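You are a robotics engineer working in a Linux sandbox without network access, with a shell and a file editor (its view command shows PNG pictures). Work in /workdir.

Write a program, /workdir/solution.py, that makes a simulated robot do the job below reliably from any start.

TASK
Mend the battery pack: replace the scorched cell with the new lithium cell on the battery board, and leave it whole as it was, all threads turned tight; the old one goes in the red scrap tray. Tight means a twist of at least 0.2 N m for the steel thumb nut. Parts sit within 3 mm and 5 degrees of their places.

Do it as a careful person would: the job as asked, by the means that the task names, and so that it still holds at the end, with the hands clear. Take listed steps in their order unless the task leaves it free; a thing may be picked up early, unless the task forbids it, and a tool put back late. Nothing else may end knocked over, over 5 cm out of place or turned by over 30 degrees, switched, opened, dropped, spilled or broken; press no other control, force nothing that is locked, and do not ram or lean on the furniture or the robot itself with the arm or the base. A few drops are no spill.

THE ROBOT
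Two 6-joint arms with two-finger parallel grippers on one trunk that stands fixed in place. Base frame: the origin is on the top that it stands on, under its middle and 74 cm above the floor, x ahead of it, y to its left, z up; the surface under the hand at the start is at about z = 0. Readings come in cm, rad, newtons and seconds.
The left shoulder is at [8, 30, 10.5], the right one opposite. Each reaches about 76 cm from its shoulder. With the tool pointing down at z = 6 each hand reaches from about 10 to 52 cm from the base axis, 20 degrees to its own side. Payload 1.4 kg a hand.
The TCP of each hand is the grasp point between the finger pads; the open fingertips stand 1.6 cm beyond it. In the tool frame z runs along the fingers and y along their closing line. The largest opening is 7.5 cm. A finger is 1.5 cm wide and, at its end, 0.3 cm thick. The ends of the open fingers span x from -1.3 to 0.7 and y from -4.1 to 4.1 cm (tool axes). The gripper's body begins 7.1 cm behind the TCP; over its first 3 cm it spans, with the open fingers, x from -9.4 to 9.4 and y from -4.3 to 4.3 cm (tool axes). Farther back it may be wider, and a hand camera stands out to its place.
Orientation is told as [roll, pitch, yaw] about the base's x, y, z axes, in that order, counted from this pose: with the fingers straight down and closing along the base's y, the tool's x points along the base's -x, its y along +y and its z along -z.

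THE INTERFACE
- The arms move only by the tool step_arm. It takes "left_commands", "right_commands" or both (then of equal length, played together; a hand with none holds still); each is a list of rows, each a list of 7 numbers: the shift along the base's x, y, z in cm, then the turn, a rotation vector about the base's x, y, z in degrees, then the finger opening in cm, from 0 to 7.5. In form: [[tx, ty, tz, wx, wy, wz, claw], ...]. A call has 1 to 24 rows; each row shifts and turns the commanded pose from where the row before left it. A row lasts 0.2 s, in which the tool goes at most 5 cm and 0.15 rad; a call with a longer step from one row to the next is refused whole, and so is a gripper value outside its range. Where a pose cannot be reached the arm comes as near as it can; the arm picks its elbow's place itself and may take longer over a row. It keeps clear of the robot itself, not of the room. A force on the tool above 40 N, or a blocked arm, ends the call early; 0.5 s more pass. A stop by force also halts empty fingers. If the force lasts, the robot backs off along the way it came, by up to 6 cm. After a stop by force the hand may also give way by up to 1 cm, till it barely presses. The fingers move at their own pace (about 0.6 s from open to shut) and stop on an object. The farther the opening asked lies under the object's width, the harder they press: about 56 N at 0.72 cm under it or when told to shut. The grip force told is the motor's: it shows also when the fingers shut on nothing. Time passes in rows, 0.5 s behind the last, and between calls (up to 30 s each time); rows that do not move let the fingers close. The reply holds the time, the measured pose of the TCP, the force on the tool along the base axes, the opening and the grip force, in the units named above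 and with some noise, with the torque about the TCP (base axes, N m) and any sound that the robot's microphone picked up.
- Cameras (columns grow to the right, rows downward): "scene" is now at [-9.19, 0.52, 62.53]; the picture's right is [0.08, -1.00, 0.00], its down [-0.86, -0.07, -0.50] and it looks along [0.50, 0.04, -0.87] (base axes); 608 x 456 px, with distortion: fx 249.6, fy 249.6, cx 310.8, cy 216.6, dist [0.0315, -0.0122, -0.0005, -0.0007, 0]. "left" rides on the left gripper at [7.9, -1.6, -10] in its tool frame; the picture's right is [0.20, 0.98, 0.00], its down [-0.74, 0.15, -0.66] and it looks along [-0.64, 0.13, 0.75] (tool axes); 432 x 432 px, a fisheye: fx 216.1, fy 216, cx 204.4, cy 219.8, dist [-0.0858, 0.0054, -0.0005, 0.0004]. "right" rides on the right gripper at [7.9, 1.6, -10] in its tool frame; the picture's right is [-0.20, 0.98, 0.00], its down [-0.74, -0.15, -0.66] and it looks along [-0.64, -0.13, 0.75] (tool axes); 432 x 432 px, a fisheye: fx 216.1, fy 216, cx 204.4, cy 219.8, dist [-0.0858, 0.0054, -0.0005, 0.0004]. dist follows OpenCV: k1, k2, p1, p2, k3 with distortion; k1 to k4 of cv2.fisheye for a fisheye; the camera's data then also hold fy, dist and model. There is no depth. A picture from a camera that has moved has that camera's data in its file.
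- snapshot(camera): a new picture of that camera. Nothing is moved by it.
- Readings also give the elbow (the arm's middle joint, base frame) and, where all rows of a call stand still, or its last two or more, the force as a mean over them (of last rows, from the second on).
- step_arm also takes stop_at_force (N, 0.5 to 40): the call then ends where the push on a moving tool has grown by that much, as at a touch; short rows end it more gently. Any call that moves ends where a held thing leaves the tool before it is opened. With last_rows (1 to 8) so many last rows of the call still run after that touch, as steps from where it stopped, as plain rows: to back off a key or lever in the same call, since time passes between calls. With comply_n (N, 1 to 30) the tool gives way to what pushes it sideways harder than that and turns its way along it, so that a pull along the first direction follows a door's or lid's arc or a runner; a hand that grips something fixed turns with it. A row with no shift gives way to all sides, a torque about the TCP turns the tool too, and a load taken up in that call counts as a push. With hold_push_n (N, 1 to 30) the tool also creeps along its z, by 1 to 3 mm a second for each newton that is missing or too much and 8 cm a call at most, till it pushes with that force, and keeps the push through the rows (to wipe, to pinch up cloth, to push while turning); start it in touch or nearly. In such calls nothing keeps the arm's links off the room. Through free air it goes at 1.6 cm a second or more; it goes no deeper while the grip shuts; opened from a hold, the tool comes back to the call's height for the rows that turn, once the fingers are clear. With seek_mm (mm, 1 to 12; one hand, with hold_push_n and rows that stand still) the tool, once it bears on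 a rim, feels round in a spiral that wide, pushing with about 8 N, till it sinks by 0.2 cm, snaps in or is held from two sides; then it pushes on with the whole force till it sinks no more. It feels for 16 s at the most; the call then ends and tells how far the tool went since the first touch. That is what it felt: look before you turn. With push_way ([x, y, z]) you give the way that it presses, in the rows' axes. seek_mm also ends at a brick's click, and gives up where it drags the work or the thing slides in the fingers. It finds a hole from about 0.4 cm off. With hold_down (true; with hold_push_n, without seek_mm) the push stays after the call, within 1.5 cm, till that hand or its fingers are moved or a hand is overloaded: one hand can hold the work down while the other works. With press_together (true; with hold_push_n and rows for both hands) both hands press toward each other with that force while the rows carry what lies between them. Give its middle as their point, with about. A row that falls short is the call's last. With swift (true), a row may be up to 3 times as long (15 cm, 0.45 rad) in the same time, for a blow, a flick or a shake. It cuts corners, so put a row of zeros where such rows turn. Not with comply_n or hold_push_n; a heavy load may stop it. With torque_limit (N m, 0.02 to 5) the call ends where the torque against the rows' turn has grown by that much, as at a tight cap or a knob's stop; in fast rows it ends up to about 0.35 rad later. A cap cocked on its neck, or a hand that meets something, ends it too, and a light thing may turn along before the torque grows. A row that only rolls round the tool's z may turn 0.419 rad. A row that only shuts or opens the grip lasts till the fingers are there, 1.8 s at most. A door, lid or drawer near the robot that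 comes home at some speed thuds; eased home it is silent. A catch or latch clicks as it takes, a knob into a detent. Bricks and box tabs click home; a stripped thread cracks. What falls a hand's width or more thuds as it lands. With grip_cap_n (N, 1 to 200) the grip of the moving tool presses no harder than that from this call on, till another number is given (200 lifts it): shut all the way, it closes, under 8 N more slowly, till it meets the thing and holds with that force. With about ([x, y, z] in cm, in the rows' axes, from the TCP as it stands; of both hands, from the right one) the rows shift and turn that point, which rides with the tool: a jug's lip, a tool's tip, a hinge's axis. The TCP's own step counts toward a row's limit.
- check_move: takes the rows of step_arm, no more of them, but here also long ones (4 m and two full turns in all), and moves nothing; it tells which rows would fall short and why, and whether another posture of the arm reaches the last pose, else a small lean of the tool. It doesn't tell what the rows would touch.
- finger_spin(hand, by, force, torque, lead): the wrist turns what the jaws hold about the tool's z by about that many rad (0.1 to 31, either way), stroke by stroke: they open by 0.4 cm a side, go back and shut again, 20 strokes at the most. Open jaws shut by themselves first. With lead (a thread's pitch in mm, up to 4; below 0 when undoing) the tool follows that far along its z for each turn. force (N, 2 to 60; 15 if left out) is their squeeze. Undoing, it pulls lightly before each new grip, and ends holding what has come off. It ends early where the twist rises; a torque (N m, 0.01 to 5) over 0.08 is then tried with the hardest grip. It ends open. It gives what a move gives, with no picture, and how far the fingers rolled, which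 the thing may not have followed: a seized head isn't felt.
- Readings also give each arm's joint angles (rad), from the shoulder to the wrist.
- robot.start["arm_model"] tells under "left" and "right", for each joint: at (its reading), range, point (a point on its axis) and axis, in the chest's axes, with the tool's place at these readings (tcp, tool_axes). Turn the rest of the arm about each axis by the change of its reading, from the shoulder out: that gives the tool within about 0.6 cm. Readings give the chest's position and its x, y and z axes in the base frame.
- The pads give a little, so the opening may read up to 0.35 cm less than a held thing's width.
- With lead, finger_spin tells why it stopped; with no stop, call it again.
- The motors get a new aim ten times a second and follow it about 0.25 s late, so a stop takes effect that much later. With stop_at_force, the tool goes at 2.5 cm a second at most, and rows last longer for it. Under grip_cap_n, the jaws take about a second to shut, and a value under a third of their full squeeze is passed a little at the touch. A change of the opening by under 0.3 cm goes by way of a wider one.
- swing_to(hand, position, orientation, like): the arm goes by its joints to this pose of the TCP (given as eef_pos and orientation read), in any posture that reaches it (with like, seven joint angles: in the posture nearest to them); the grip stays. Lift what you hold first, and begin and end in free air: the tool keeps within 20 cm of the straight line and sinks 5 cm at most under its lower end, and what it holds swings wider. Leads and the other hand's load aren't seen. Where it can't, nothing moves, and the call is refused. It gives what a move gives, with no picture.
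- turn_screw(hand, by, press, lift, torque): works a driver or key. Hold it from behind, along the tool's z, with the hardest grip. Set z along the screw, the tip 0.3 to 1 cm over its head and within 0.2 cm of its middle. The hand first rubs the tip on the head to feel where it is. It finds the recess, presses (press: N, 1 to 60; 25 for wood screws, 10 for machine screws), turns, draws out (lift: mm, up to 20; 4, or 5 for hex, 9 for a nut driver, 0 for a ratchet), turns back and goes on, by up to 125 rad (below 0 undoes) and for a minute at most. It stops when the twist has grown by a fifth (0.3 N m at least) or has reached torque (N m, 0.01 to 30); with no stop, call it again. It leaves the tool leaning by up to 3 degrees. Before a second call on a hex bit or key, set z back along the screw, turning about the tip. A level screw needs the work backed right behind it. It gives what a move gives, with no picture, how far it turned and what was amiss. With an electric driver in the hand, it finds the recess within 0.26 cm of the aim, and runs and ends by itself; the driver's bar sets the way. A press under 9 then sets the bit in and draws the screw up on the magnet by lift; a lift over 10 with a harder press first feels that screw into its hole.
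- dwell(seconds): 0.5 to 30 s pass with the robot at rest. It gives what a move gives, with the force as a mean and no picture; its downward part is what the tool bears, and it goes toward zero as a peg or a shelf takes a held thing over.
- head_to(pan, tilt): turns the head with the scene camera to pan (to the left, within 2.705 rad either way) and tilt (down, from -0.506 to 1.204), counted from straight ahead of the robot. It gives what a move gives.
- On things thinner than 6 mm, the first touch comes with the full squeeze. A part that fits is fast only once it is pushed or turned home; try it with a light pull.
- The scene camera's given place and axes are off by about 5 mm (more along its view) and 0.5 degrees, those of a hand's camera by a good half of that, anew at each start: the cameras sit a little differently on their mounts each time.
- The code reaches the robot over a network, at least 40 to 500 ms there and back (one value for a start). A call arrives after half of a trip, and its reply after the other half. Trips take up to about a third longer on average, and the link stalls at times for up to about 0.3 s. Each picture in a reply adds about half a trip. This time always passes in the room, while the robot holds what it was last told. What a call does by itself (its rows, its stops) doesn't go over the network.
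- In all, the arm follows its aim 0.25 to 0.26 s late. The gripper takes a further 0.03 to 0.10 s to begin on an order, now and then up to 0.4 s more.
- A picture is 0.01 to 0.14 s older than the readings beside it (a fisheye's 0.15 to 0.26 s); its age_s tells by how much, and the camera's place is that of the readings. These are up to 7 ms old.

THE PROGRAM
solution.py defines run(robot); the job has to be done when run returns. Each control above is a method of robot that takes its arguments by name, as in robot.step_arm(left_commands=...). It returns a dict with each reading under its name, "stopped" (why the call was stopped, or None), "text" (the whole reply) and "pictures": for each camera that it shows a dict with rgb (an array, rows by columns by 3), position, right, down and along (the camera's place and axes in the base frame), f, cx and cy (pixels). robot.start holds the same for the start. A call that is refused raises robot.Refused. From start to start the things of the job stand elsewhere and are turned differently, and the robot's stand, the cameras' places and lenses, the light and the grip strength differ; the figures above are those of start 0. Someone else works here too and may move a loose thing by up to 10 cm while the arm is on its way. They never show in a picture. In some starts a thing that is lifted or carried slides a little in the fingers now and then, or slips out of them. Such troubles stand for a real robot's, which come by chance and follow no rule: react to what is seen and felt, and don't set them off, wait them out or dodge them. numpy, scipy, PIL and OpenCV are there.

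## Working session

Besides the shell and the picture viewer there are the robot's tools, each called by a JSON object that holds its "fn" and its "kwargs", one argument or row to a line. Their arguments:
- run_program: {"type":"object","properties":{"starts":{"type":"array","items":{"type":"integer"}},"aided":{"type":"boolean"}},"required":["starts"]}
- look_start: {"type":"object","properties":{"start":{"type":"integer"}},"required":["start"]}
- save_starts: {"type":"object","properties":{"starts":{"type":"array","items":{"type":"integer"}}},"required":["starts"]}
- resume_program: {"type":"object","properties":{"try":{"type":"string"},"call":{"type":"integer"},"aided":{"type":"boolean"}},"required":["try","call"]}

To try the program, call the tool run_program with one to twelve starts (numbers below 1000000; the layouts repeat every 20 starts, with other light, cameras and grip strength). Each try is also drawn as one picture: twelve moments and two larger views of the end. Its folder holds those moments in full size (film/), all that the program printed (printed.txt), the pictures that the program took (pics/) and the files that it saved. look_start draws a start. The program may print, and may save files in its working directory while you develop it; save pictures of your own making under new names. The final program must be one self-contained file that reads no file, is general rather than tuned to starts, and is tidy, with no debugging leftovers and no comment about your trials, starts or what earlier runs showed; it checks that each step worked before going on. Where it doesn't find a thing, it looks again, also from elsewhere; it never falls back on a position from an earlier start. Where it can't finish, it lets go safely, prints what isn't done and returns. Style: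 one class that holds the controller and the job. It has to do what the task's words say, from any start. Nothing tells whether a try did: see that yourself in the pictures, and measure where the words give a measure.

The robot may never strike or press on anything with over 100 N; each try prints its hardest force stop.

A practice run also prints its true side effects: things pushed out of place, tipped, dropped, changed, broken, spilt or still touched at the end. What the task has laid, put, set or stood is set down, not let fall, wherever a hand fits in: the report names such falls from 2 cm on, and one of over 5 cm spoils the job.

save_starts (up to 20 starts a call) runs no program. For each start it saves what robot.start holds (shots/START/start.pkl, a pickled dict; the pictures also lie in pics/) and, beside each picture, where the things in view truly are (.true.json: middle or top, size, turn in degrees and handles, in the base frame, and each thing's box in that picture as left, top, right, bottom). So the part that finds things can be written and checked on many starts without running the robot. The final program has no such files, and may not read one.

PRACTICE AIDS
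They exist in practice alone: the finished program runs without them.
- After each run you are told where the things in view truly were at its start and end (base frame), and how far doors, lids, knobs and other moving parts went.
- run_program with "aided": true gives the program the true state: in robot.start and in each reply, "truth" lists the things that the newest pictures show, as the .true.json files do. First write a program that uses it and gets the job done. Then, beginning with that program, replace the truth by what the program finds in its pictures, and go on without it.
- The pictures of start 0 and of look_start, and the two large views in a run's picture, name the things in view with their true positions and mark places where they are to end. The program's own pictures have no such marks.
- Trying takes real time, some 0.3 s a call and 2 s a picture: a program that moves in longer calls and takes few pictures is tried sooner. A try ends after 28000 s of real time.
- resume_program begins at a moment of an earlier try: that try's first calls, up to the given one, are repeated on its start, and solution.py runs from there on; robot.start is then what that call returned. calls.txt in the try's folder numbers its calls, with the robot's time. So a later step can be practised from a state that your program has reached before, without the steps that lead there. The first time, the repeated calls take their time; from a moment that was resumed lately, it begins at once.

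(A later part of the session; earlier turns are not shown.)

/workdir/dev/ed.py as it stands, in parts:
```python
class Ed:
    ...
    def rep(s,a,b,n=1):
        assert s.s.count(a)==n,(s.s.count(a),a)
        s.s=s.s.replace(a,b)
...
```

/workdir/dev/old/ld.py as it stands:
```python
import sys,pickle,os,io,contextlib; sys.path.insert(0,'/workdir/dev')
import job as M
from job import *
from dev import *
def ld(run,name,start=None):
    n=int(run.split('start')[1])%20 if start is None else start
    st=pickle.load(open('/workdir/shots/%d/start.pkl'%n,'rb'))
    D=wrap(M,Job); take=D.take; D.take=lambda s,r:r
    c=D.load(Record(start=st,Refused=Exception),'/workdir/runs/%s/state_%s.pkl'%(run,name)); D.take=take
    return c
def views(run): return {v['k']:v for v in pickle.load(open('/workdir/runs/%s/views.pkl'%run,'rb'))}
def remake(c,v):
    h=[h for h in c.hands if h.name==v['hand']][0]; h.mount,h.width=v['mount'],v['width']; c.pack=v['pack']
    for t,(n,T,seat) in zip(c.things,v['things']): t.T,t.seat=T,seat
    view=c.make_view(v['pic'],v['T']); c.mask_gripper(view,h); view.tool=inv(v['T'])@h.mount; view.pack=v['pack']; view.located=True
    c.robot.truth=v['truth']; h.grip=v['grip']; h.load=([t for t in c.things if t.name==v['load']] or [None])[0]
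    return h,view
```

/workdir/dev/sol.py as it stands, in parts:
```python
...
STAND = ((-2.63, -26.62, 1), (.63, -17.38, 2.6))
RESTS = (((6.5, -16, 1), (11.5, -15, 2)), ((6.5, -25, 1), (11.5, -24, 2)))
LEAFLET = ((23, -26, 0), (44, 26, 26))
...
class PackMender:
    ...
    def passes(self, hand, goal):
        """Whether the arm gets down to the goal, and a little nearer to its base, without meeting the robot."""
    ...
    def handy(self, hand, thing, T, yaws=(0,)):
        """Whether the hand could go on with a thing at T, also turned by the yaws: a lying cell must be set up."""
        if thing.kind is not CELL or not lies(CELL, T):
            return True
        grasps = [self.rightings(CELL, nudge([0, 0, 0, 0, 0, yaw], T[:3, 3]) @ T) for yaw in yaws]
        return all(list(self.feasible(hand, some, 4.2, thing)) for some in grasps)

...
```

```bash
cd /workdir; sed -n 1400,1775p dev/sol.py
```

```text
    def fetch(self, thing, T=None, yaws=ALL_YAWS, takers=None):
        """Picks a thing up with a hand that can bring it to T, if need be by way of the mat; returns that hand."""
        self.empty_hands()
        for _ in range(8):
            if thing.T is None:
                self.seek(thing)
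            if thing.kind is not CELL and abs(thing.T[2, 2]) < .5:
                self.tip_over(thing)
                continue
            ends = [P[:3, 3] for P in (thing.T, T) if P is not None]
            options = [(hand, T) for hand in takers or self.by_distance(*ends)]
            helpers = sorted(self.by_distance(ends[0]), key=lambda hand: not self.handy(hand, thing, thing.T))
            for hand, goal in options + [(hand, None) for hand in helpers]:
                grasp = self.plan(hand, thing, goal, yaws)
                if grasp is not None:
                    break
            else:
                break
            self.pick(hand, thing, grasp)
            if goal is T:
                return hand
            if thing.kind is BAR and thing.T[2, 2] < 0:
                hand = self.hand_over(hand)
            self.park(hand, (takers or self.by_distance(ends[-1]))[0])
        raise RuntimeError(f'the {thing.name} is out of reach')

    # ---------------------------------------------------------------- fitting things into the pack

    def line_up(self, hand, seat, yaw, fine=True):
        """Brings the load to a pose over the pack, going by what the hand's camera sees of both."""
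        kind = hand.load.kind
        foot = [0, 0, -kind.half[2]]
        for _ in range(6):
            view = self.look(hand)
            self.check_hold(hand, view)
            slid = gap(hand.grip, hand.first_grip)
            if norm(slid[:3]) > .45 * kind.depth or norm(slid[3:]) > kind.skew:
                raise RuntimeError(f'the {hand.load.name} has slid in the fingers')
            T = self.pack @ seat
            tool = self.placings(kind, hand.grip, T, [yaw])[0]
            off, tilt = apply(T, foot) - apply(hand.load.T, foot), norm(gap(tool, self.where(hand))[3:5])
            if not view.shows_pack:
                self.move(hand, shift(z=1.) @ self.where(hand), pace=.5)
            elif norm(off[:2]) < .5 and -.6 < off[2] < .25 and tilt < .035:
                if fine:
                    self.trim(hand, apply(hand.grip, foot), apply(T, foot), yaw=None if kind.round else yaw_of(tool))
                return
            else:
                if off[2] > -.8:
                    self.move(hand, shift(z=1.) @ tool, pace=.5)
                self.move(hand, tool, pace=.6, still=3)
        raise RuntimeError(f'the {hand.load.name} cannot be lined up with its place')

    def above_place(self, hand):
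        """How far the load is above its place."""
        self.carry(hand)
        return hand.load.T[2, 3] - hand.load.place[2, 3]

    def check_seat(self, hand, thing):
        """Looks whether a thing that was let go sits in its place."""
        thing.seat = thing.place
        for _ in range(3):
            if self.sits(self.look(hand), thing):
                return
            self.move(hand, shift(z=2.5) @ self.where(hand), pace=1.)
        thing.seat = thing.T = None
        raise RuntimeError(f'the {thing.name} does not sit in its place')

    def insert(self, thing, depth):
        """Fetches a thing and lowers it into its place, which it enters depth cm higher up."""
        hand = self.fetch(thing, self.pack @ thing.place, ACROSS)
        kind = thing.kind
        tool = self.choose(hand, self.placings(kind, hand.grip, self.pack @ thing.place, ACROSS), 4., thing)
        if tool is None:
            raise RuntimeError(f'the place of the {thing.name} is out of reach')
        self.travel(hand, self.raised(hand, tool))
        if kind is CELL:
            self.line_up(hand, shift(z=POST_TOP - SLOT_FLOOR + .8) @ thing.place, yaw_of(tool), fine=False)
        for x, y in AROUND:
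            self.line_up(hand, shift(.12 * x, .12 * y, depth + .4) @ thing.place, yaw_of(tool))
            start = self.where(hand)
            self.move(hand, shift(z=-1.1) @ start, pace=.2, still=3, push=0)
            if self.above_place(hand) < depth - .3:
                self.move(hand, shift(z=-.3 - self.above_place(hand)) @ self.where(hand), pace=.25, push=0)
                self.press(hand, 6)
                if self.above_place(hand) < .25:
                    self.let_go(hand, self.pack @ thing.place)
                    return self.check_seat(hand, thing)
            self.move(hand, shift(z=1.) @ start, pace=.4, still=0)
        raise RuntimeError(f'the {thing.name} does not go into its place')

    # ---------------------------------------------------------------- the nuts

    def spin_pose(self, p, yaw, pivot=TIP):
        return tool_pose(p, yaw, SPIN_LEAN) @ shift(*-pivot)

    def tips_on(self, nut):
        return apply(self.pack @ nut.place, [0, 0, max(-.2, THREAD_PITCH * min(nut.turns, THREAD_TURNS) - .55)])

    def spin_range(self, hand, nut):
        """The yaws between which the wrist can turn the fingers about a nut."""
        p, ends = self.tips_on(nut), []
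        for way in (-1, 1):
            yaws = self.bearing(hand, p) + way * np.arange(STROKE / 2, .5, -.1)
            ends.append(next((yaw for yaw in yaws if self.reaches(hand, self.spin_pose(p, yaw + .05 * way))), yaws[-1]))
        return ends

    def yaw(self, hand, near):
        return near + wrapped(yaw_of(self.where(hand)) - near)

    def sweep(self, hand, p, start, end, pivot=TIP, drift=(0, 0, 0), pace=.145, **options):
        """Turns the fingers about the upright through p, with shoulder and elbow at rest."""
        path, q, z = [], hand.q, apply(self.where(hand), pivot)[2]
        n = int(np.ceil(abs(end - start) / pace + .5))
        for s in (np.arange(n) + .5) / (n - .5):
            goal = self.spin_pose([*p[:2], z] + s * np.array(drift), start + s * (end - start), pivot)
            q = self.solve(hand, goal, q, wrist=True)
            path.append(q)
        return self.follow(hand, path, **options)

    def surround(self, hand, nut, yaw):
        """Brings the open fingers to both sides of a nut on its stud."""
        for _ in range(5):
            if not self.look(hand).shows_pack:
                self.move(hand, shift(z=1.8) @ self.where(hand), pace=1.)
                continue
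            tips = self.tips_on(nut)
            goal, off = self.spin_pose(tips, yaw), tips - apply(self.where(hand), TIP)
            if norm(off[:2]) < .7 and abs(off[2]) < .6 and norm(gap(goal, self.where(hand))[3:5]) < .035:
                left = self.trim(hand, TIP, tips, .07, 4)
                if norm(left[:2]) < .3 and abs(left[2]) < .3:
                    return
            if off[2] > -1.:
                self.move(hand, shift(z=1.8) @ self.where(hand), pace=1.)
            if norm(off[:2]) > .4:
                self.move(hand, shift(z=1.8) @ goal)
            self.move(hand, goal, pace=.6, still=3)
        raise RuntimeError(f'the fingers do not settle around the {nut.name}')

    def grip_nut(self, hand, nut, yaw, force):
        """Lets go, winds the wrist back to yaw and grips the nut anew."""
        for _ in range(3):
            if hand.claw < NUT_CLAW:
                self.rest(hand, NUT_CLAW)
                self.sweep(hand, self.tips_on(nut), self.yaw(hand, self.bearing(hand, nut.T[:3, 3])), yaw, still=2)
            self.surround(hand, nut, yaw)
            if self.shut(hand, 2 * NUT.half[0], force):
                return
        if hand.width < 1:
            nut.seat = nut.T = None
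        raise RuntimeError(f'the {nut.name} cannot be gripped')

    def stroke(self, hand, nut, end, push=0, still=0, **options):
        """Turns the gripped nut, eases the pack back toward its place and counts the turns."""
        tool, p = self.where(hand), nut.T[:3, 3]
        pivot = apply(inv(tool), [*p[:2], apply(tool, TIP)[2]]) * [1, 0, 1]
        drift = np.clip(.7 * (apply(self.pack_place, nut.place[:3, 3]) - p), -.6, .6) * [1, 1, 0]
        drift *= nut.turns < THREAD_TURNS - .35
        start = self.yaw(hand, self.bearing(hand, p))
        done = self.sweep(hand, apply(tool, pivot), start, end, pivot, drift * abs(end - start) / STROKE,
                          still=still, push=push, **options)
        self.set_turns(nut, nut.turns + (self.yaw(hand, self.bearing(hand, p)) - start) / (2 * np.pi))
        return done

    def set_turns(self, nut, turns):
        nut.turns = turns
        nut.seat = shift(z=THREAD_PITCH * np.clip(turns, 0, THREAD_TURNS)) @ nut.place
        nut.T = self.pack @ nut.seat

    def unscrew(self, nut):
        """Turns a nut off its stud and lifts it. The fingers let go only while the thread still holds it."""
        hand = self.by_distance(self.tips_on(nut))[0]
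        low, high = self.spin_range(hand, nut)
        self.travel(hand, shift(z=2) @ self.spin_pose(self.tips_on(nut), low), claw=NUT_CLAW)
        last_grip = THREAD_TURNS - .25
        while nut.turns < THREAD_TURNS + 3:
            last = nut.turns > last_grip - .1
            self.grip_nut(hand, nut, low, 200 if nut.turns < .3 else 25)
            if not self.stroke(hand, nut, high if last else min(high, low + (last_grip - nut.turns) * 2 * np.pi)):
                raise RuntimeError(f'the {nut.name} does not turn')
            if last:
                self.rest(hand, rows=2)
                if self.lift(hand, nut):
                    return hand
        raise RuntimeError(f'the {nut.name} does not come off')

    def start_thread(self, hand, nut):
        """Sets the held nut on its stud and turns it till the thread holds it against a pull."""
        low, high = self.spin_range(hand, nut)
        over = shift(z=STUD_TOP - BAR_TOP + .35) @ nut.place
        self.travel(hand, self.raised(hand, self.placings(NUT, hand.grip, self.pack @ over, [high])[0]))
        for x, y in AROUND[:4]:
            self.line_up(hand, shift(.12 * x, .12 * y) @ over, high)
            self.move(hand, shift(z=-.7) @ self.where(hand), pace=.2, push=0)
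            self.press(hand, 4)
            self.set_turns(nut, THREAD_TURNS)
            self.stroke(hand, nut, low, push=4)
            self.rest(hand, rows=2)
            if self.press(hand, -6) < .6 or hand.force[2] < -5:
                self.rest(hand, rows=2)
                hand.load = None
                return
            nut.seat = None
            self.travel(hand, self.raised(hand, self.placings(NUT, hand.grip, self.pack @ over, [high])[0]))
        raise RuntimeError(f'the thread does not take the {nut.name}')

    def screw_on(self, nut):
        """Runs a nut down its stud and turns it tight."""
        hand = self.by_distance(self.tips_on(nut))[0]
        low, high = self.spin_range(hand, nut)
        if nut.seat is None:
            self.start_thread(self.fetch(nut, self.pack @ nut.place, [(low + high) / 2], [hand]), nut)
        else:
            self.travel(hand, shift(z=2) @ self.spin_pose(self.tips_on(nut), high), claw=NUT_CLAW)
        for _ in range(20):
            self.grip_nut(hand, nut, high, 25)
            near = nut.turns < 1
            runs = self.stroke(hand, nut, low, push=6 * near, pace=.08 if near else .145, torque_limit=.15)
            snug = not runs or self.twist(hand) > .16
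            self.rest(hand)
            if snug and nut.turns < 1 and self.tighten(hand, nut, (low + high) / 2 + .3):
                self.set_turns(nut, 0)
                return self.rise(hand)
        raise RuntimeError(f'the {nut.name} does not get tight')

    def twist(self, hand):
        return -hand.moment @ hand.command[:3, 2]

    def tighten(self, hand, nut, yaw):
        """Bears down on a nut and turns it in small steps; returns whether it came to the twist of a tight one."""
        self.grip_nut(hand, nut, yaw, 200)
        self.press(hand, HOLD_DOWN)
        for end in self.yaw(hand, yaw) - .05 * np.arange(1, 17):
            self.stroke(hand, nut, end, push=HOLD_DOWN, still=3)
            twist = self.twist(hand)
            if twist > TWIST:
                break
        self.stroke(hand, nut, end + .015, still=1)
        self.play(hand, [hand.aim], NUT_CLAW)
        return twist > TWIST

    # ---------------------------------------------------------------- the job

    def find_board(self):
        """Looks for the board with the scene camera, if need be with the head turned."""
        for head in (None, (0., 1.05), (.3, 1.), (-.3, 1.), (0., .85), (0., 1.2)):
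            if head:
                self.robot.head_to(pan=head[0], tilt=head[1])
            self.board = self.board_in(self.robot.snapshot(camera='scene')['pictures']['scene'])
            if self.board is not None:
                return
        raise RuntimeError('the board is not to be seen')

    def warm_up(self):
        """Finds the board and the loose things on it, and lets each hand learn where it is."""
        if self.board is None:
            self.find_board()
        view = self.scene_view()
        for thing in (self.tray, self.new):
            thing.T = self.spot(view, thing)
        for hand in self.hands:
            for x, y in ((-2, 14), (-4, 18), (0, 10)):
                p = np.array([x, y * hand.side, 16.])
                self.travel(hand, tool_pose(p, self.bearing(hand, p) / 2, .2), claw=7.5)
                if self.calibrate(hand):
                    break
            else:
                raise RuntimeError(f'the {hand.name} camera does not make out the board')
        self.pack_place = self.pack
        for thing in (self.new, self.tray):
            if thing.T is None:
                self.seek(thing)

    def in_tray(self):
        """The pose of the scorched cell in the middle of the tray, upright or on its side as it is now."""
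        rest = tilted(-np.sign(self.old.T[2, 0]) * np.pi / 2 * lies(CELL, self.old.T))
        return shift(*self.tray.T[:2, 3], TRAY_FLOOR + height(CELL, rest)) @ rest

    def scrapped(self):
        return (abs(apply(inv(self.tray.T), self.old.T[:3, 3])) < [3.5, 5, 2.6]).all()

    def scrap(self):
        """Sets the scorched cell down in the tray."""
        cell = self.old
        self.empty_hands()
        for thing in (self.tray, cell):
            if thing.T is None:
                self.seek(thing)
        if self.scrapped():
            return
        hand = self.fetch(cell, self.in_tray())
        for _ in range(4):
            planned = self.tray.T
            tool = self.choose(hand, self.placings(CELL, hand.grip, self.in_tray(), ALL_YAWS), 4., cell)
            if tool is None:
                raise RuntimeError('the tray is out of reach')
            self.travel(hand, self.raised(hand, tool))
            view = self.look(hand)
            self.check_hold(hand, view)
            seen = self.spot(view, self.tray)
            if seen is not None:
                self.tray.T = seen
            elif not self.still_there(view, self.tray):
                self.seek(self.tray)
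            if norm(gap(self.tray.T, planned)[:3]) < 1.:
                self.set_down(hand, tool @ hand.grip)
                if not self.still_there(self.look(hand), cell):
                    self.seek(cell)
                if self.scrapped():
                    return
                raise RuntimeError('the scorched cell is not in the tray')
        raise RuntimeError('the tray does not stay in one place')

    def take_off(self, thing):
        """Takes a nut or the bar off the pack and lays it on the mat."""
        self.empty_hands()
        if thing.T is None:
            self.seek(thing)
        if thing.T[2, 3] > 5:
            self.park(self.unscrew(thing) if thing.kind is NUT and thing.seat is not None else self.fetch(thing))

    def back_off(self):
        """Opens the fingers that carry nothing and takes the hands away."""
        for hand in self.hands:
            if hand.load is None and hand.claw < 1:
                self.rest(hand)
                self.rest(hand, min(7.5, hand.width + 1.6))
            if hand.away:
                self.rise(hand)
        self.make_way(None)

    def attempt(self, step, *things):
        """Does a step, and begins it anew after a trouble. Returns the last trouble if it never worked."""
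        trouble = None
        for _ in range(6):
            try:
                if trouble and self.board is not None:
                    self.back_off()
                    self.find_pack()
                return step(*things)
            except (RuntimeError, ValueError, self.robot.Refused) as error:
                trouble = error
        return trouble

    def withdraw(self):
        """Sets down what the hands still hold and takes them away."""
        self.empty_hands()
        self.back_off()

    def mend(self):
        """Does the whole job, and prints what could not be done."""
        steps = [('find the things', self.warm_up), ('find the scorched cell', self.find_scorched),
                 *[(f'take off the {thing.name}', self.take_off, thing) for thing in (*self.nuts, self.bar)],
                 ('put the scorched cell in the tray', self.scrap),
                 ('put in the new cell', self.insert, self.new, SLOT_RIM - SLOT_FLOOR),
                 ('put back the contact bar', self.insert, self.bar, STUD_TOP - POST_TOP),
                 *[(f'screw on the {nut.name}', self.screw_on, nut) for nut in self.nuts]]
        while steps:
            what, *step = steps.pop(0)
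            trouble = self.attempt(*step)
            if trouble:
                print(f'Not done: {what} ({trouble}).')
                break
        for what, *_ in steps:
            print(f'Not done: {what}.')
        trouble = self.attempt(self.withdraw)
        if trouble:
            print(f'Not done: take the hands away ({trouble}).')


def run(robot):
    PackMender(robot).mend()
```

```bash
cd /workdir; cat dev/dev.py; cat dev/stub_cyc.py; cat dev/ld.py; cat build_log.sh sum.sh; ls runs | tail -15
```

```text
import sys,pickle,time,os,traceback,numpy as np,cv2
sys.path.insert(0,'/workdir/dev')
np.set_printoptions(suppress=True,linewidth=250,precision=2)
LOG=[sys.stdout]
def log(*a): print(*a,file=LOG[0],flush=True)
def draw(M,view,fits,scale=2):
    im=view.pic['rgb'][:,:,::-1]; im=(255*(im/255.)**.7).astype(np.uint8)
    im=cv2.resize(im,None,fx=scale,fy=scale,interpolation=cv2.INTER_CUBIC)
    P=lambda u:tuple(np.round((u+.5)*scale-.5).astype(int).tolist())
    for f in fits:
        rows,(hit,across,found,seen)=f.dbg; at=M.project(view.pic,rows[:,:3]); e=((at-hit)*across).sum(1)
        for u in at[seen]: cv2.circle(im,P(u),1,(0,255,255),-1)
        for u,x in zip(hit[found],e[found]): cv2.circle(im,P(u),1,(0,255,0) if abs(x)<.8 else (0,0,255),-1)
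    if view.pic['model']=='fisheye': im=im[::-1,::-1]
    return np.ascontiguousarray(im)
class Spy:
    def __init__(s,robot):
        s.r=robot; s.start=robot.start; s.Refused=robot.Refused; s.n=0; s.last=robot.start; s.truth=robot.start.get('truth'); s.t0=time.time(); s.tn=0; s.sab=None
    def __getattr__(s,name):
        def f(**k):
            if name=='step_arm' and s.sab is not None:
                key=[a for a in k if 'commands' in a][0]; rows=[list(r) for r in k[key]]; i=min(18,int(s.sab*(len(rows)-2))); s.sab=None
                while len(rows)<i+6: rows.append([0]*6+[0.])
                for r in rows[i:i+3]: r[6]=s.last[key[:-9]+'_gripper_width']+1.
                k[key]=rows; log('DROP at row',i,'of',len(rows))
            r=getattr(s.r,name)(**k); s.n+=1
            if r.get('truth'): s.truth=r['truth']; s.tn=s.n
            if 'clock' in r and 'left_eef_pos' in r: s.last=r
            known=('clock','left_','right_','chest','head pan','taken')
            extra=[l for l in r['text'].split('\n') if not l.startswith(known) and 'joints allow' not in l and not l.startswith(('hardest press','stops so far','stopped in'))]
            opts={a:b for a,b in k.items() if 'commands' not in a}
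            if name=='check_move':
                if 'every row' not in r['text']: log('   check_move',r['text'][:110])
            elif name not in('step_arm','snapshot','dwell') or (set(opts)-{'grip_cap_n','camera','seconds','torque_limit'}) or extra or r['stopped']:
                h=k.get('hand') or ('left' if 'left_commands' in k else 'right')
                log('   #%d %s %s | %s | %s | w %s g %s F %s M %s t %s'%(s.n,name,opts,r['stopped'],' / '.join(extra),r.get(h+'_gripper_width'),r.get(h+'_grip_force'),r.get(h+'_contact_force'),r.get(h+'_moment'),r.get('clock')))
            return r
        return f
def fmt(M,T):
    R=T[:3,:3]@M.TOOL_DOWN
    return '%s tilt %s yaw %.1f'%(T[:3,3],np.degrees(R[:2,2]).round(1),np.degrees(M.yaw_of(T)))
def fmto(T):
    R=T[:3,:3]
    return '%s tilt %s%s yaw %.1f'%(T[:3,3],np.degrees(R[:2,2]).round(1),'' if R[2,2]>0 else ' FLIP',np.degrees(np.arctan2(R[1,0],R[0,0])))
def wrap(M):
    class D(M.PackMender):
        pics=True
        def __init__(s,robot):
            s.k=0; s.matches=[]; s.views=[]; s.fits=[]; s.moves=[]
            super().__init__(Spy(robot))
            t=[t for t in robot.start.get('truth') or [] if t['name']=='battery board']
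            s.H=np.r_[np.subtract(t[0]['centre'][:2],[3,0]),0] if t else None
        def truth_of(s,thing,T):
            key={'new cell':'lithium cell','cell':'cell','scorched cell':'scorched','scrap tray':'red scrap','contact bar':'contact bar'}.get(thing.name,'nut')
            ts=[t for t in s.robot.truth or [] if key in t['name']]
            if not ts or s.H is None: return ''
            t=min(ts,key=lambda t:M.norm(np.array(t['centre'])-s.H-T[:3,3]))
            return 'ERR %s true yaw %s tilt %s'%(T[:3,3]-(np.array(t['centre'])-s.H),(t['yaw']+180)%180-90,t['tilt'])
        def find_edges(s,view,outline,reach):
            r=super().find_edges(view,outline,reach); s.edges=s.edges[-3:]+[(view,outline,r)]; return r
        def align(s,views,*a,**k):
            s.edges=[]; f=super().align(views,*a,**k); E=[x for x in s.edges[-len(views):] if x[0] is views[0]]
            f.dbg=(np.vstack([x[1] for x in E]),[np.concatenate(z) for z in zip(*[x[2] for x in E])]); s.fits.append(f); return f
        def pic(s,name,view,fits):
            s.k+=1
            if s.pics: cv2.imwrite('d%03d_%s.jpg'%(s.k,name),draw(M,view,fits),[cv2.IMWRITE_JPEG_QUALITY,88])
        def look(s,hand,*a,**k):
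            s.fits=[]; guess=s.where(hand); view=super().look(hand,*a,**k)
            fit=([f for f in s.fits if f.T is view.T] or [max(s.fits,key=lambda f:f.good)])[0]
            s.pic('look',view,[fit]); T=M.inv(fit.T)@hand.mount; g=M.gap(T,guess)
            log(' look',s.k,hand.name[0],fit.good,round(fit.share,2),'%d/%d'%fit.each[1],'LOST' if not view.located else '' if view.shows_pack else 'nopack','d',fit.doubt[:3].max().round(2),'off',g[:3],np.degrees(g[3:]).round(1),'pack',s.pack[:2,3],np.degrees(M.yaw_of(s.pack)).round(1),'TCP',fmt(M,T),'w',hand.width,'#',s.robot.n,'t',s.robot.last['clock'])
            s.views.append(dict(k=s.k,pic=view.pic,T=view.T,located=view.located,pack=s.pack,hand=hand.name,mount=hand.mount,width=hand.width,q=hand.q,truth=s.robot.truth,n=s.robot.n,grip=hand.grip,load=getattr(hand.load,'name',None),things=[(t.name,t.T,None if t.seat is None else t.seat.copy()) for t in s.things],H=s.H))
            return view
        def scene_view(s):
            view=super().scene_view(); s.pic('scene',view,s.fits[-1:])
            s.views.append(dict(k=s.k,pic=view.pic,T=view.T,pack=s.pack,hand=None,truth=s.robot.truth,n=s.robot.n,things=[(t.name,t.T,None if t.seat is None else t.seat.copy()) for t in s.things],H=s.H))
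            return view
        def calibrate(s,hand):
            r=super().calibrate(hand); f=s.fits[-1]; log('  fingers',r,f.good,round(f.share,2),f.x[:3]); return r
        def match(s,view,thing,T):
            f=super().match(view,thing,T); s.matches.append((view,f)); return f
        def find(s,views,thing,*a,**k):
            s.matches=[]; r=super().find(views,thing,*a,**k)
            for view in views: s.pic('find',view,sorted([f for v,f in s.matches if v is view],key=lambda f:f.merit)[-1:])
            log('   find',s.k,sys._getframe(1).f_code.co_name,thing.name,r is not None,[(int(f.good),round(float(f.merit),2)) for _,f in s.matches][:6],*([fmto(r),s.truth_of(thing,r)] if r is not None else [])); return r
        def check_hold(s,hand,view,*a,**k):
            s.fits=[]; old=hand.grip; r=super().check_hold(hand,view,*a,**k)
            fit=s.fits[0] if hand.grip is old else max(s.fits[1:],key=lambda f:f.share); s.pic('hold',view,[fit]); g=M.gap(hand.grip,old); T=view.tool@hand.grip
            log('   hold',s.k,hand.load.name,r,[(int(f.good),round(float(f.share),2)) for f in s.fits][:6],'d',g[:3],np.degrees(g[3:]).round(1),fmto(T),s.truth_of(hand.load,T)); return r
        def play(s,hand,aims,claw=None,**o):
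            q0=hand.q
            try: return super().play(hand,aims,claw,**o)
            finally: s.moves.append(dict(n=s.robot.n,hand=hand.name,q0=q0,aims=np.array(aims),q=hand.q,F=hand.force,M=hand.moment,sag=hand.sag,play=hand.play,caller=sys._getframe(1).f_code.co_name,J=s.chain(hand,hand.q)[1]))
        def trim(s,hand,point,goal,*a,**k):
            n=s.robot.n; off0=goal-M.apply(s.where(hand),point); r=super().trim(hand,point,goal,*a,**k); log('   trim',off0,'->',r,'in',s.robot.n-n); return r
        def press(s,hand,force):
            r=super().press(hand,force); log('   press',force,round(r,2),'F',hand.force,'#',s.robot.n); return r
        def above_place(s,hand):
            r=super().above_place(hand); T=hand.load.T; log('   above',round(r,2),'xy',(M.inv(s.pack@hand.load.place)@T)[:2,3],'F',hand.force,'#',s.robot.n); return r
        def stroke(s,hand,nut,end,*a,**k):
            r=super().stroke(hand,nut,end,*a,**k); log('   stroke',r,'turns %.2f'%nut.turns,'F',hand.force,'M',hand.moment,'w',hand.width,'g',hand.squeeze,'#',s.robot.n); return r
        def attempt(s,step,*a):
            name=step.__name__+''.join('_'+t.name.replace(' ','') for t in a if hasattr(t,'name'))
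            def st(*a):
                log('STEP',name,'#',s.robot.n,'t',s.robot.last['clock'])
                try: return step(*a)
                except (RuntimeError,ValueError) as e:
                    if isinstance(e,ValueError): log(traceback.format_exc())
                    log('TROUBLE',name,repr(e),'#',s.robot.n,'t',s.robot.last['clock']); s.tn=getattr(s,'tn',0)+1; s.dump('t%d'%s.tn)
                    if s.tn>getattr(s,'most',6): raise KeyError('too many troubles')
                    raise
            s.step=name; r=super().attempt(st,*a); s.dump(name); r=r and RuntimeError(str(r)); s.save(True); return r
        def hand_over(s,giver):
            log('HANDOVER',giver.name,fmto(giver.load.T)); r=super().hand_over(giver); s.carry(r); log('HANDED',r.name,fmto(r.load.T),'F',[h.force for h in s.hands])
            for h in s.hands: s.robot.snapshot(camera=h.name)
            s.robot.snapshot(camera='scene'); log('   ',s.truth_of(r.load,r.load.T)); return r
        def tip_over(s,nut):
            log('TIP',fmto(nut.T),s.truth_of(nut,nut.T)); r=super().tip_over(nut); log('TIPPED',fmto(nut.T),s.truth_of(nut,nut.T)); return r
        def seek(s,thing):
            t=s.robot.last['clock']; r=super().seek(thing); log('SOUGHT',thing.name,fmto(thing.T),s.truth_of(thing,thing.T),'in',round(s.robot.last['clock']-t)); return r
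        def check_seat(s,hand,thing):
            try: return super().check_seat(hand,thing)
            finally: log('   seat',thing.name,round(s.fits[-1].share,2))
        def pick(s,hand,thing,grasp):
            log('PICK',thing.name,hand.name,'lean %.2f yaw %.0f'%(M.lean_of(grasp),np.degrees(M.yaw_of(grasp))),fmto(thing.T)); return super().pick(hand,thing,grasp)
        def set_down(s,hand,T):
            log('SET',hand.load.name,fmto(T)); return super().set_down(hand,T)
        def travel(s,hand,goal,claw=None):
            todo=getattr(s,'drops',{})
            if hand.load is not None and s.step in todo:
                f=todo.pop(s.step); s.make_way(hand); hand.away=True; route=s.route(hand,goal); thing=hand.load
                log('DROPPING',thing.name,'at',route[int(f*(len(route)-1))][:3,3]); s.robot.sab=f; s.move(hand,*route,goal)
                raise RuntimeError('drop failed')
            return super().travel(hand,goal,claw)
        def tighten(s,hand,nut,*a):
            t=nut.turns; r=super().tighten(hand,nut,*a); log('TIGHT',r,'turns %.2f %.2f'%(t,nut.turns)); return r
        def tr(s,*names):
            for t in s.robot.truth or []:
                if any(n in t['name'] for n in names): log('      truth',t['name'],np.array(t['centre'])-s.H,t['yaw'],t['tilt'])
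        def save(s,quiet=False):
            if quiet: return
            pickle.dump(s.views,open('views.pkl','wb')); pickle.dump(s.moves,open('moves.pkl','wb')); log('real time',round(time.time()-s.robot.t0),'cpu',round(time.process_time()),'sim',s.robot.last['clock'])
        def dump(s,name):
            d={k:v for k,v in s.__dict__.items() if k not in('robot','matches','views','fits','edges','moves')}
            d['kinds']=(M.NUT,M.CELL,M.BAR,M.TRAY)
            pickle.dump(d,open('state_%s.pkl'%name,'wb')); log('STATE',name,'at call',s.robot.n)
        @classmethod
        def load(cls,robot,path,live=True):
            s=cls.__new__(cls); s.__dict__.update(pickle.load(open(path,'rb'))); s.robot=Spy(robot); s.matches=[]; s.views=[]; s.fits=[]; s.moves=[]
            for t in s.things: t.kind=[n for o,n in zip(s.kinds,(M.NUT,M.CELL,M.BAR,M.TRAY)) if o is t.kind][0]
            for h in s.hands:
                if not hasattr(h,'sag'): h.sag,h.play=np.zeros(6),M.PLAY.copy()
            s.tray.name='scrap tray'
            if not hasattr(s,'old'): s.old=None
            for t in s.things:
                if not hasattr(t,'colour'): t.colour=t.kind.colour
            if not hasattr(s.bar,'place'):
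                s.bar.place=M.shift(z=9.2)
                for n,y in zip(s.nuts,(-6.8,6.8)): n.place=M.shift(0,y,10.4)
                for n,y in zip(s.cells,M.SLOT_Y): n.place=M.shift(0,y,5.45)
            if live: s.take(robot.start)
            return s
    return D
def main(robot,M,go,state=None):
    LOG[0]=open('log.txt','w'); D=wrap(M)
    c=D.load(robot,state) if state else D(robot)
    try: go(c)
    except Exception as e: log(traceback.format_exc()); print('EXC',repr(e)[:150])
    finally: c.save()
import sys,os; sys.path.insert(0,'/workdir/dev')
import sol as M
from sol import *
from dev import *
def run(robot): main(robot,M,go)
def go(c):
    n=int(os.getcwd().split('start')[-1]); rng=np.random.default_rng(n); c.most=60; c.drops={}
    clock=lambda:c.robot.last['clock']
    def do(*a):
        t=c.attempt(*a)
        if t: log('GAVEUP',a[0].__name__,t); raise KeyError('gave up')
    def cycle(thing):
        T=c.pack@shift(z=(8 if thing.kind is CELL else 2))@thing.place
        hand=c.fetch(thing,T,ACROSS)
        tool=c.choose(hand,c.placings(thing.kind,hand.grip,T,ACROSS),4.,thing)
        if c.todo:
            c.todo=False; c.drops={c.step:rng.uniform(0,1)}; c.travel(hand,c.raised(hand,tool))
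        log('RECOVERED',thing.name); c.park(hand)
    def flip(bar):
        hand=c.fetch(bar); c.park(c.hand_over(hand))
    do(c.warm_up); do(c.find_scorched)
    if n%2==0:
        while clock()<1400: c.todo=True; do(cycle,c.new)
    else:
        for t in (*c.nuts,c.bar): do(c.take_off,t)
        do(flip,c.bar); c.todo=False; do(cycle,c.bar)
        c.drops={'scrap':rng.uniform(0,1)}; do(c.scrap)
        k=0
        while clock()<1500: c.todo=True; do(cycle,[c.bar,c.nuts[0],c.new,c.bar,c.nuts[1]][k%5]); k+=1
    do(c.withdraw)
import sys,pickle,os; sys.path.insert(0,'/workdir/dev')
import sol as M
from sol import *
from dev import *
def ld(run,name):
    n=int(run.split('start')[1])%20
    st=pickle.load(open('/workdir/shots/%d/start.pkl'%n,'rb'))
    c=wrap(M).load(Record(start=st,Refused=Exception),'/workdir/runs/%s/state_%s.pkl'%(run,name),False); c.pics=False
    return c
def views(run): return {v['k']:v for v in pickle.load(open('/workdir/runs/%s/views.pkl'%run,'rb'))}
def remake(c,v):
    c.pack=v['pack']; c.robot.truth=v['truth']
    for t,(n,T,seat) in zip(c.things,v['things']): t.T,t.seat,t.name=T,seat,n
    view=c.make_view(v['pic'],v['T']); view.located=True
    if v['hand'] is None: return None,view
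    h=[h for h in c.hands if h.name==v['hand']][0]; h.mount,h.width,h.q=v['mount'],v['width'],v['q']
    c.mask_gripper(view,h); view.tool=inv(v['T'])@h.mount
    h.grip=v['grip']; h.load=([t for t in c.things if t.name==v['load']] or [None])[0]
    return h,view
#!/bin/bash
# solution.py = sol.py + logging wrapper, in one file
cd /workdir
{ cat dev/sol.py; echo; echo; echo "_M = Record(**globals())"; grep -v "sys.path.insert" dev/dev.py; cat <<'P'
def _go(c):
    c.most = 30
    c.mend()
def run(robot): main(robot, _M, _go)
P
} > solution.py
python3 -c "import ast;ast.parse(open('/workdir/solution.py').read())"
#!/bin/bash
# sum.sh NNN : short summary of each start of a run
for d in /workdir/runs/$1_start*; do
python3 - $d <<'P'
import sys,re
d=sys.argv[1]
try: L=open(d+'/log.txt').read().split('\n')
except Exception: print(d,'no log'); sys.exit()
out=[];step=''
cnt={}
for l in L:
    if l.startswith('STEP'): step=l.split()[1]
    if l.startswith('TROUBLE'): out.append('\n    '+re.sub(r'RuntimeError','',l[8:])[:130])
    if l.startswith('TIGHT'): out.append(l[6:])
    if 'LOST' in l: cnt['lost']=cnt.get('lost',0)+1
    if l.startswith('   hold') and 'False' in l: cnt['nohold']=cnt.get('nohold',0)+1
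    if l.startswith('   above') and step.startswith('insert'): cnt[step[7:10]]=cnt.get(step[7:10],-2)+1
    if l.startswith('   press 4'): cnt[step[9:13]]=cnt.get(step[9:13],0)+1
    if re.match(r'\w+Error',l): out.append('\n    END '+l[:100])
    if l.startswith('real time'): out.append(l)
print(d.split('/')[-1],cnt,' | '.join(out))
P
done
028_start61
028_start62
028_start65
029_start100
029_start101
029_start102
029_start103
029_start104
029_start105
029_start106
029_start107
029_start108
029_start109
029_start110
029_start111
```

View /workdir/start0/pics/000_scene.png

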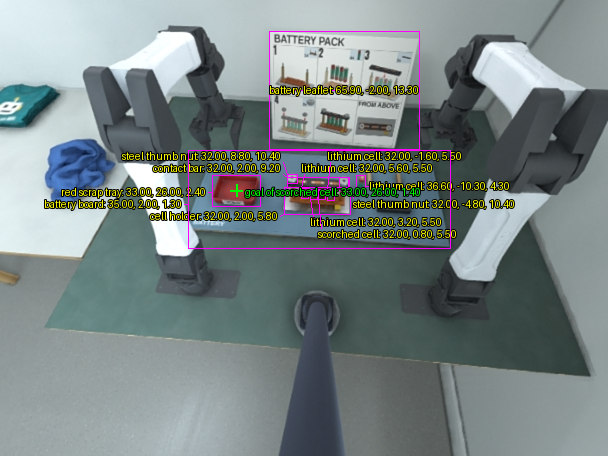

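```bash
cd /workdir/dev; cat ed.py; cat > e27.py <<'E'
from ed import Ed
with Ed() as e:
    e.rep("LEAFLET = ((23, -26, 0), (44, 26, 26))", "LEAFLET = [((23 + z / 2, -26, 0), (44, 28, z + 7)) for z in (0, 7, 14, 21)]    # it leans back")
    e.rep("(STAND, *RESTS, LEAFLET)", "(STAND, *RESTS, *LEAFLET)")
    e.rep("""                    if self.handy(taker, thing, tool @ hand.grip, (-.2, .2)) and self.passes(hand, tool):
""", """                    handy = (self.handy(arm, thing, tool @ hand.grip, (-.2, .2)) for arm in self.hands)
                    if any(handy) and self.passes(hand, tool):
""")
E
python3 e27.py; time python3 t74.py
```

```text
class Ed:
    def __init__(s,f='/workdir/dev/sol.py'): s.f=f; s.s=open(f).read()
    def rep(s,a,b,n=1):
        assert s.s.count(a)==n,(s.s.count(a),a)
        s.s=s.s.replace(a,b)
    def between(s,a,b,new):
        i=s.s.index(a); j=s.s.index(b,i) if b else len(s.s); s.s=s.s[:i]+new+s.s[j:]
    def __enter__(s): return s
    def __exit__(s,t,*a):
        if t is None: compile(s.s,s.f,'exec'); open(s.f,'w').write(s.s)
[-13.  24.] 151 l 0.72 [-9.  0.  4.] l 0.40 0s
[ 7. 17.] 16 l 0.25 [12.  3.  2.] r 0.72 [-9. -1.  4.] l 0.40 0s
[18. 24.] 178 l 0.40 [12.  3.  2.] l 0.72 [-9. -0.  4.] l 0.40 0s
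[ 15. -35.] 84 r 0.72 [-9. -2.  4.] l 0.40 0s
[-8. 28.] 15 l 0.40 [12.  3.  2.] r 0.72 [-9. -1.  4.] l 0.40 0s
[19. 14.] 55 STUCK 0s
[ 9. -8.] -134 r 0.40 [12. -2.  2.] r 0.72 [-9. -1.  4.] l 0.40 0s
[11.  2.] -70 r 0.72 [-9. -2.  4.] l 0.40 0s
[ 16. -21.] 45 r 0.40 [12. -3.  2.] l -0.60 [-9. -0.  4.] l 0.40 0s
[-11.  25.] 105 l 0.72 [-9. -0.  4.] l 0.40 0s
[ 13. -20.] -164 r 0.40 [12. -1.  2.] r 0.72 [-9. -2.  4.] l 0.40 0s
[-7. 34.] -49 l 0.40 [12.  3.  2.] r 0.72 [-9. -1.  4.] l 0.40 0s
[-10.  10.] 157 l 0.72 [-9.  0.  4.] l 0.40 0s
[ 1. 35.] 0 l 0.40 [12.  3.  2.] r 0.72 [-9. -1.  4.] l 0.40 0s
[18. -3.] 95 r 0.40 [12. -3.  2.] r 0.40 [12. -3.  2.] l -0.60 [-9. -0.  4.] l 0.40 1s
[ 18. -29.] 84 r 0.40 [12. -3.  2.] l -0.60 [-9.  0.  4.] l 0.40 0s
[18. 36.] -178 l 0.72 [-9.  0.  4.] l 0.40 0s
[15. 37.] 168 l 0.72 [-9. -0.  4.] l 0.40 0s
[-9. 36.] 143 l 0.72 [-9.  0.  4.] l 0.40 0s
[14. -2.] -98 l 0.40 [12.  3.  2.] r 0.72 [-9. -2.  4.] l 0.40 0s
[13. 32.] -86 l 0.40 [12.  3.  2.] r 0.72 [-9. -2.  4.] l 0.40 0s
[-13.  18.] 42 l 0.40 [12.  3.  2.] r 0.72 [-9. -1.  4.] l 0.40 0s
[-13.  17.] -177 l 0.72 [-9.  0.  4.] l 0.40 0s
[12.  1.] 157 l 0.10 [12.  3.  2.] l 0.72 [-9. -0.  4.] l 0.40 0s
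[-12.  26.] -159 l 0.72 [-9.  0.  4.] l 0.40 0s
[  5. -18.] -95 r 0.72 [-9. -2.  4.] l 0.40 0s
[ 16. -21.] -138 r 0.40 [12. -2.  2.] r 0.72 [-9. -1.  4.] l 0.40 0s
[14.  5.] -78 r 0.72 [-9. -2.  4.] l 0.40 0s
[ 19. -10.] 19 r 0.65 [12.  1.  2.] l 0.72 [-9. -0.  4.] l 0.40 1s
[14. -6.] 121 r 0.40 [12. -3.  2.] l -0.60 [-9. -0.  4.] l 0.40 0s
[-14. -10.] -155 r 0.72 [-9. -2.  4.] l 0.40 0s
[ 18. -28.] 134 r -0.60 [-9. -2.  4.] l 0.40 0s
[-12.  -9.] -26 r 0.40 [12. -3.  2.] l -0.60 [-9. -0.  4.] l 0.40 0s
[ 3. 36.] 101 l -0.60 [-9.  0.  4.] l 0.40 0s
[16.  1.] -57 l 0.40 [12.  3.  2.] r 0.72 [-9. -2.  4.] l 0.40 0s
[ 20. -14.] -116 r 0.72 [-9. -1.  4.] l 0.40 0s
[16. 24.] 62 l 0.40 [12.  3.  2.] r 0.72 [-9. -1.  4.] l 0.40 0s
[19. 32.] 91 l 0.40 [12.  3.  2.] r 0.72 [-9. -1.  4.] l 0.40 0s
[ 15. -19.] -132 r 0.40 [12. -2.  2.] r 0.72 [-9. -2.  4.] l 0.40 0s
[  6. -23.] 10 r 0.40 [12. -3.  2.] l -0.60 [-9. -0.  4.] l 0.40 0s
real	0m12.659s
user	0m12.446s
sys	0m0.379s
```

```bash
cd /workdir; cp solution.py dev/solution_fallback029.py; cp dev/sol.py dev/sol_030.py; sed 's/import sol as M/import sol_030 as M/; s/from sol import/from sol_030 import/' dev/stub_cyc.py > solution.py; head -5 solution.py
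```

```text
import sys,os; sys.path.insert(0,'/workdir/dev')
import sol_030 as M
from sol_030 import *
from dev import *
def run(robot): main(robot,M,go)
```

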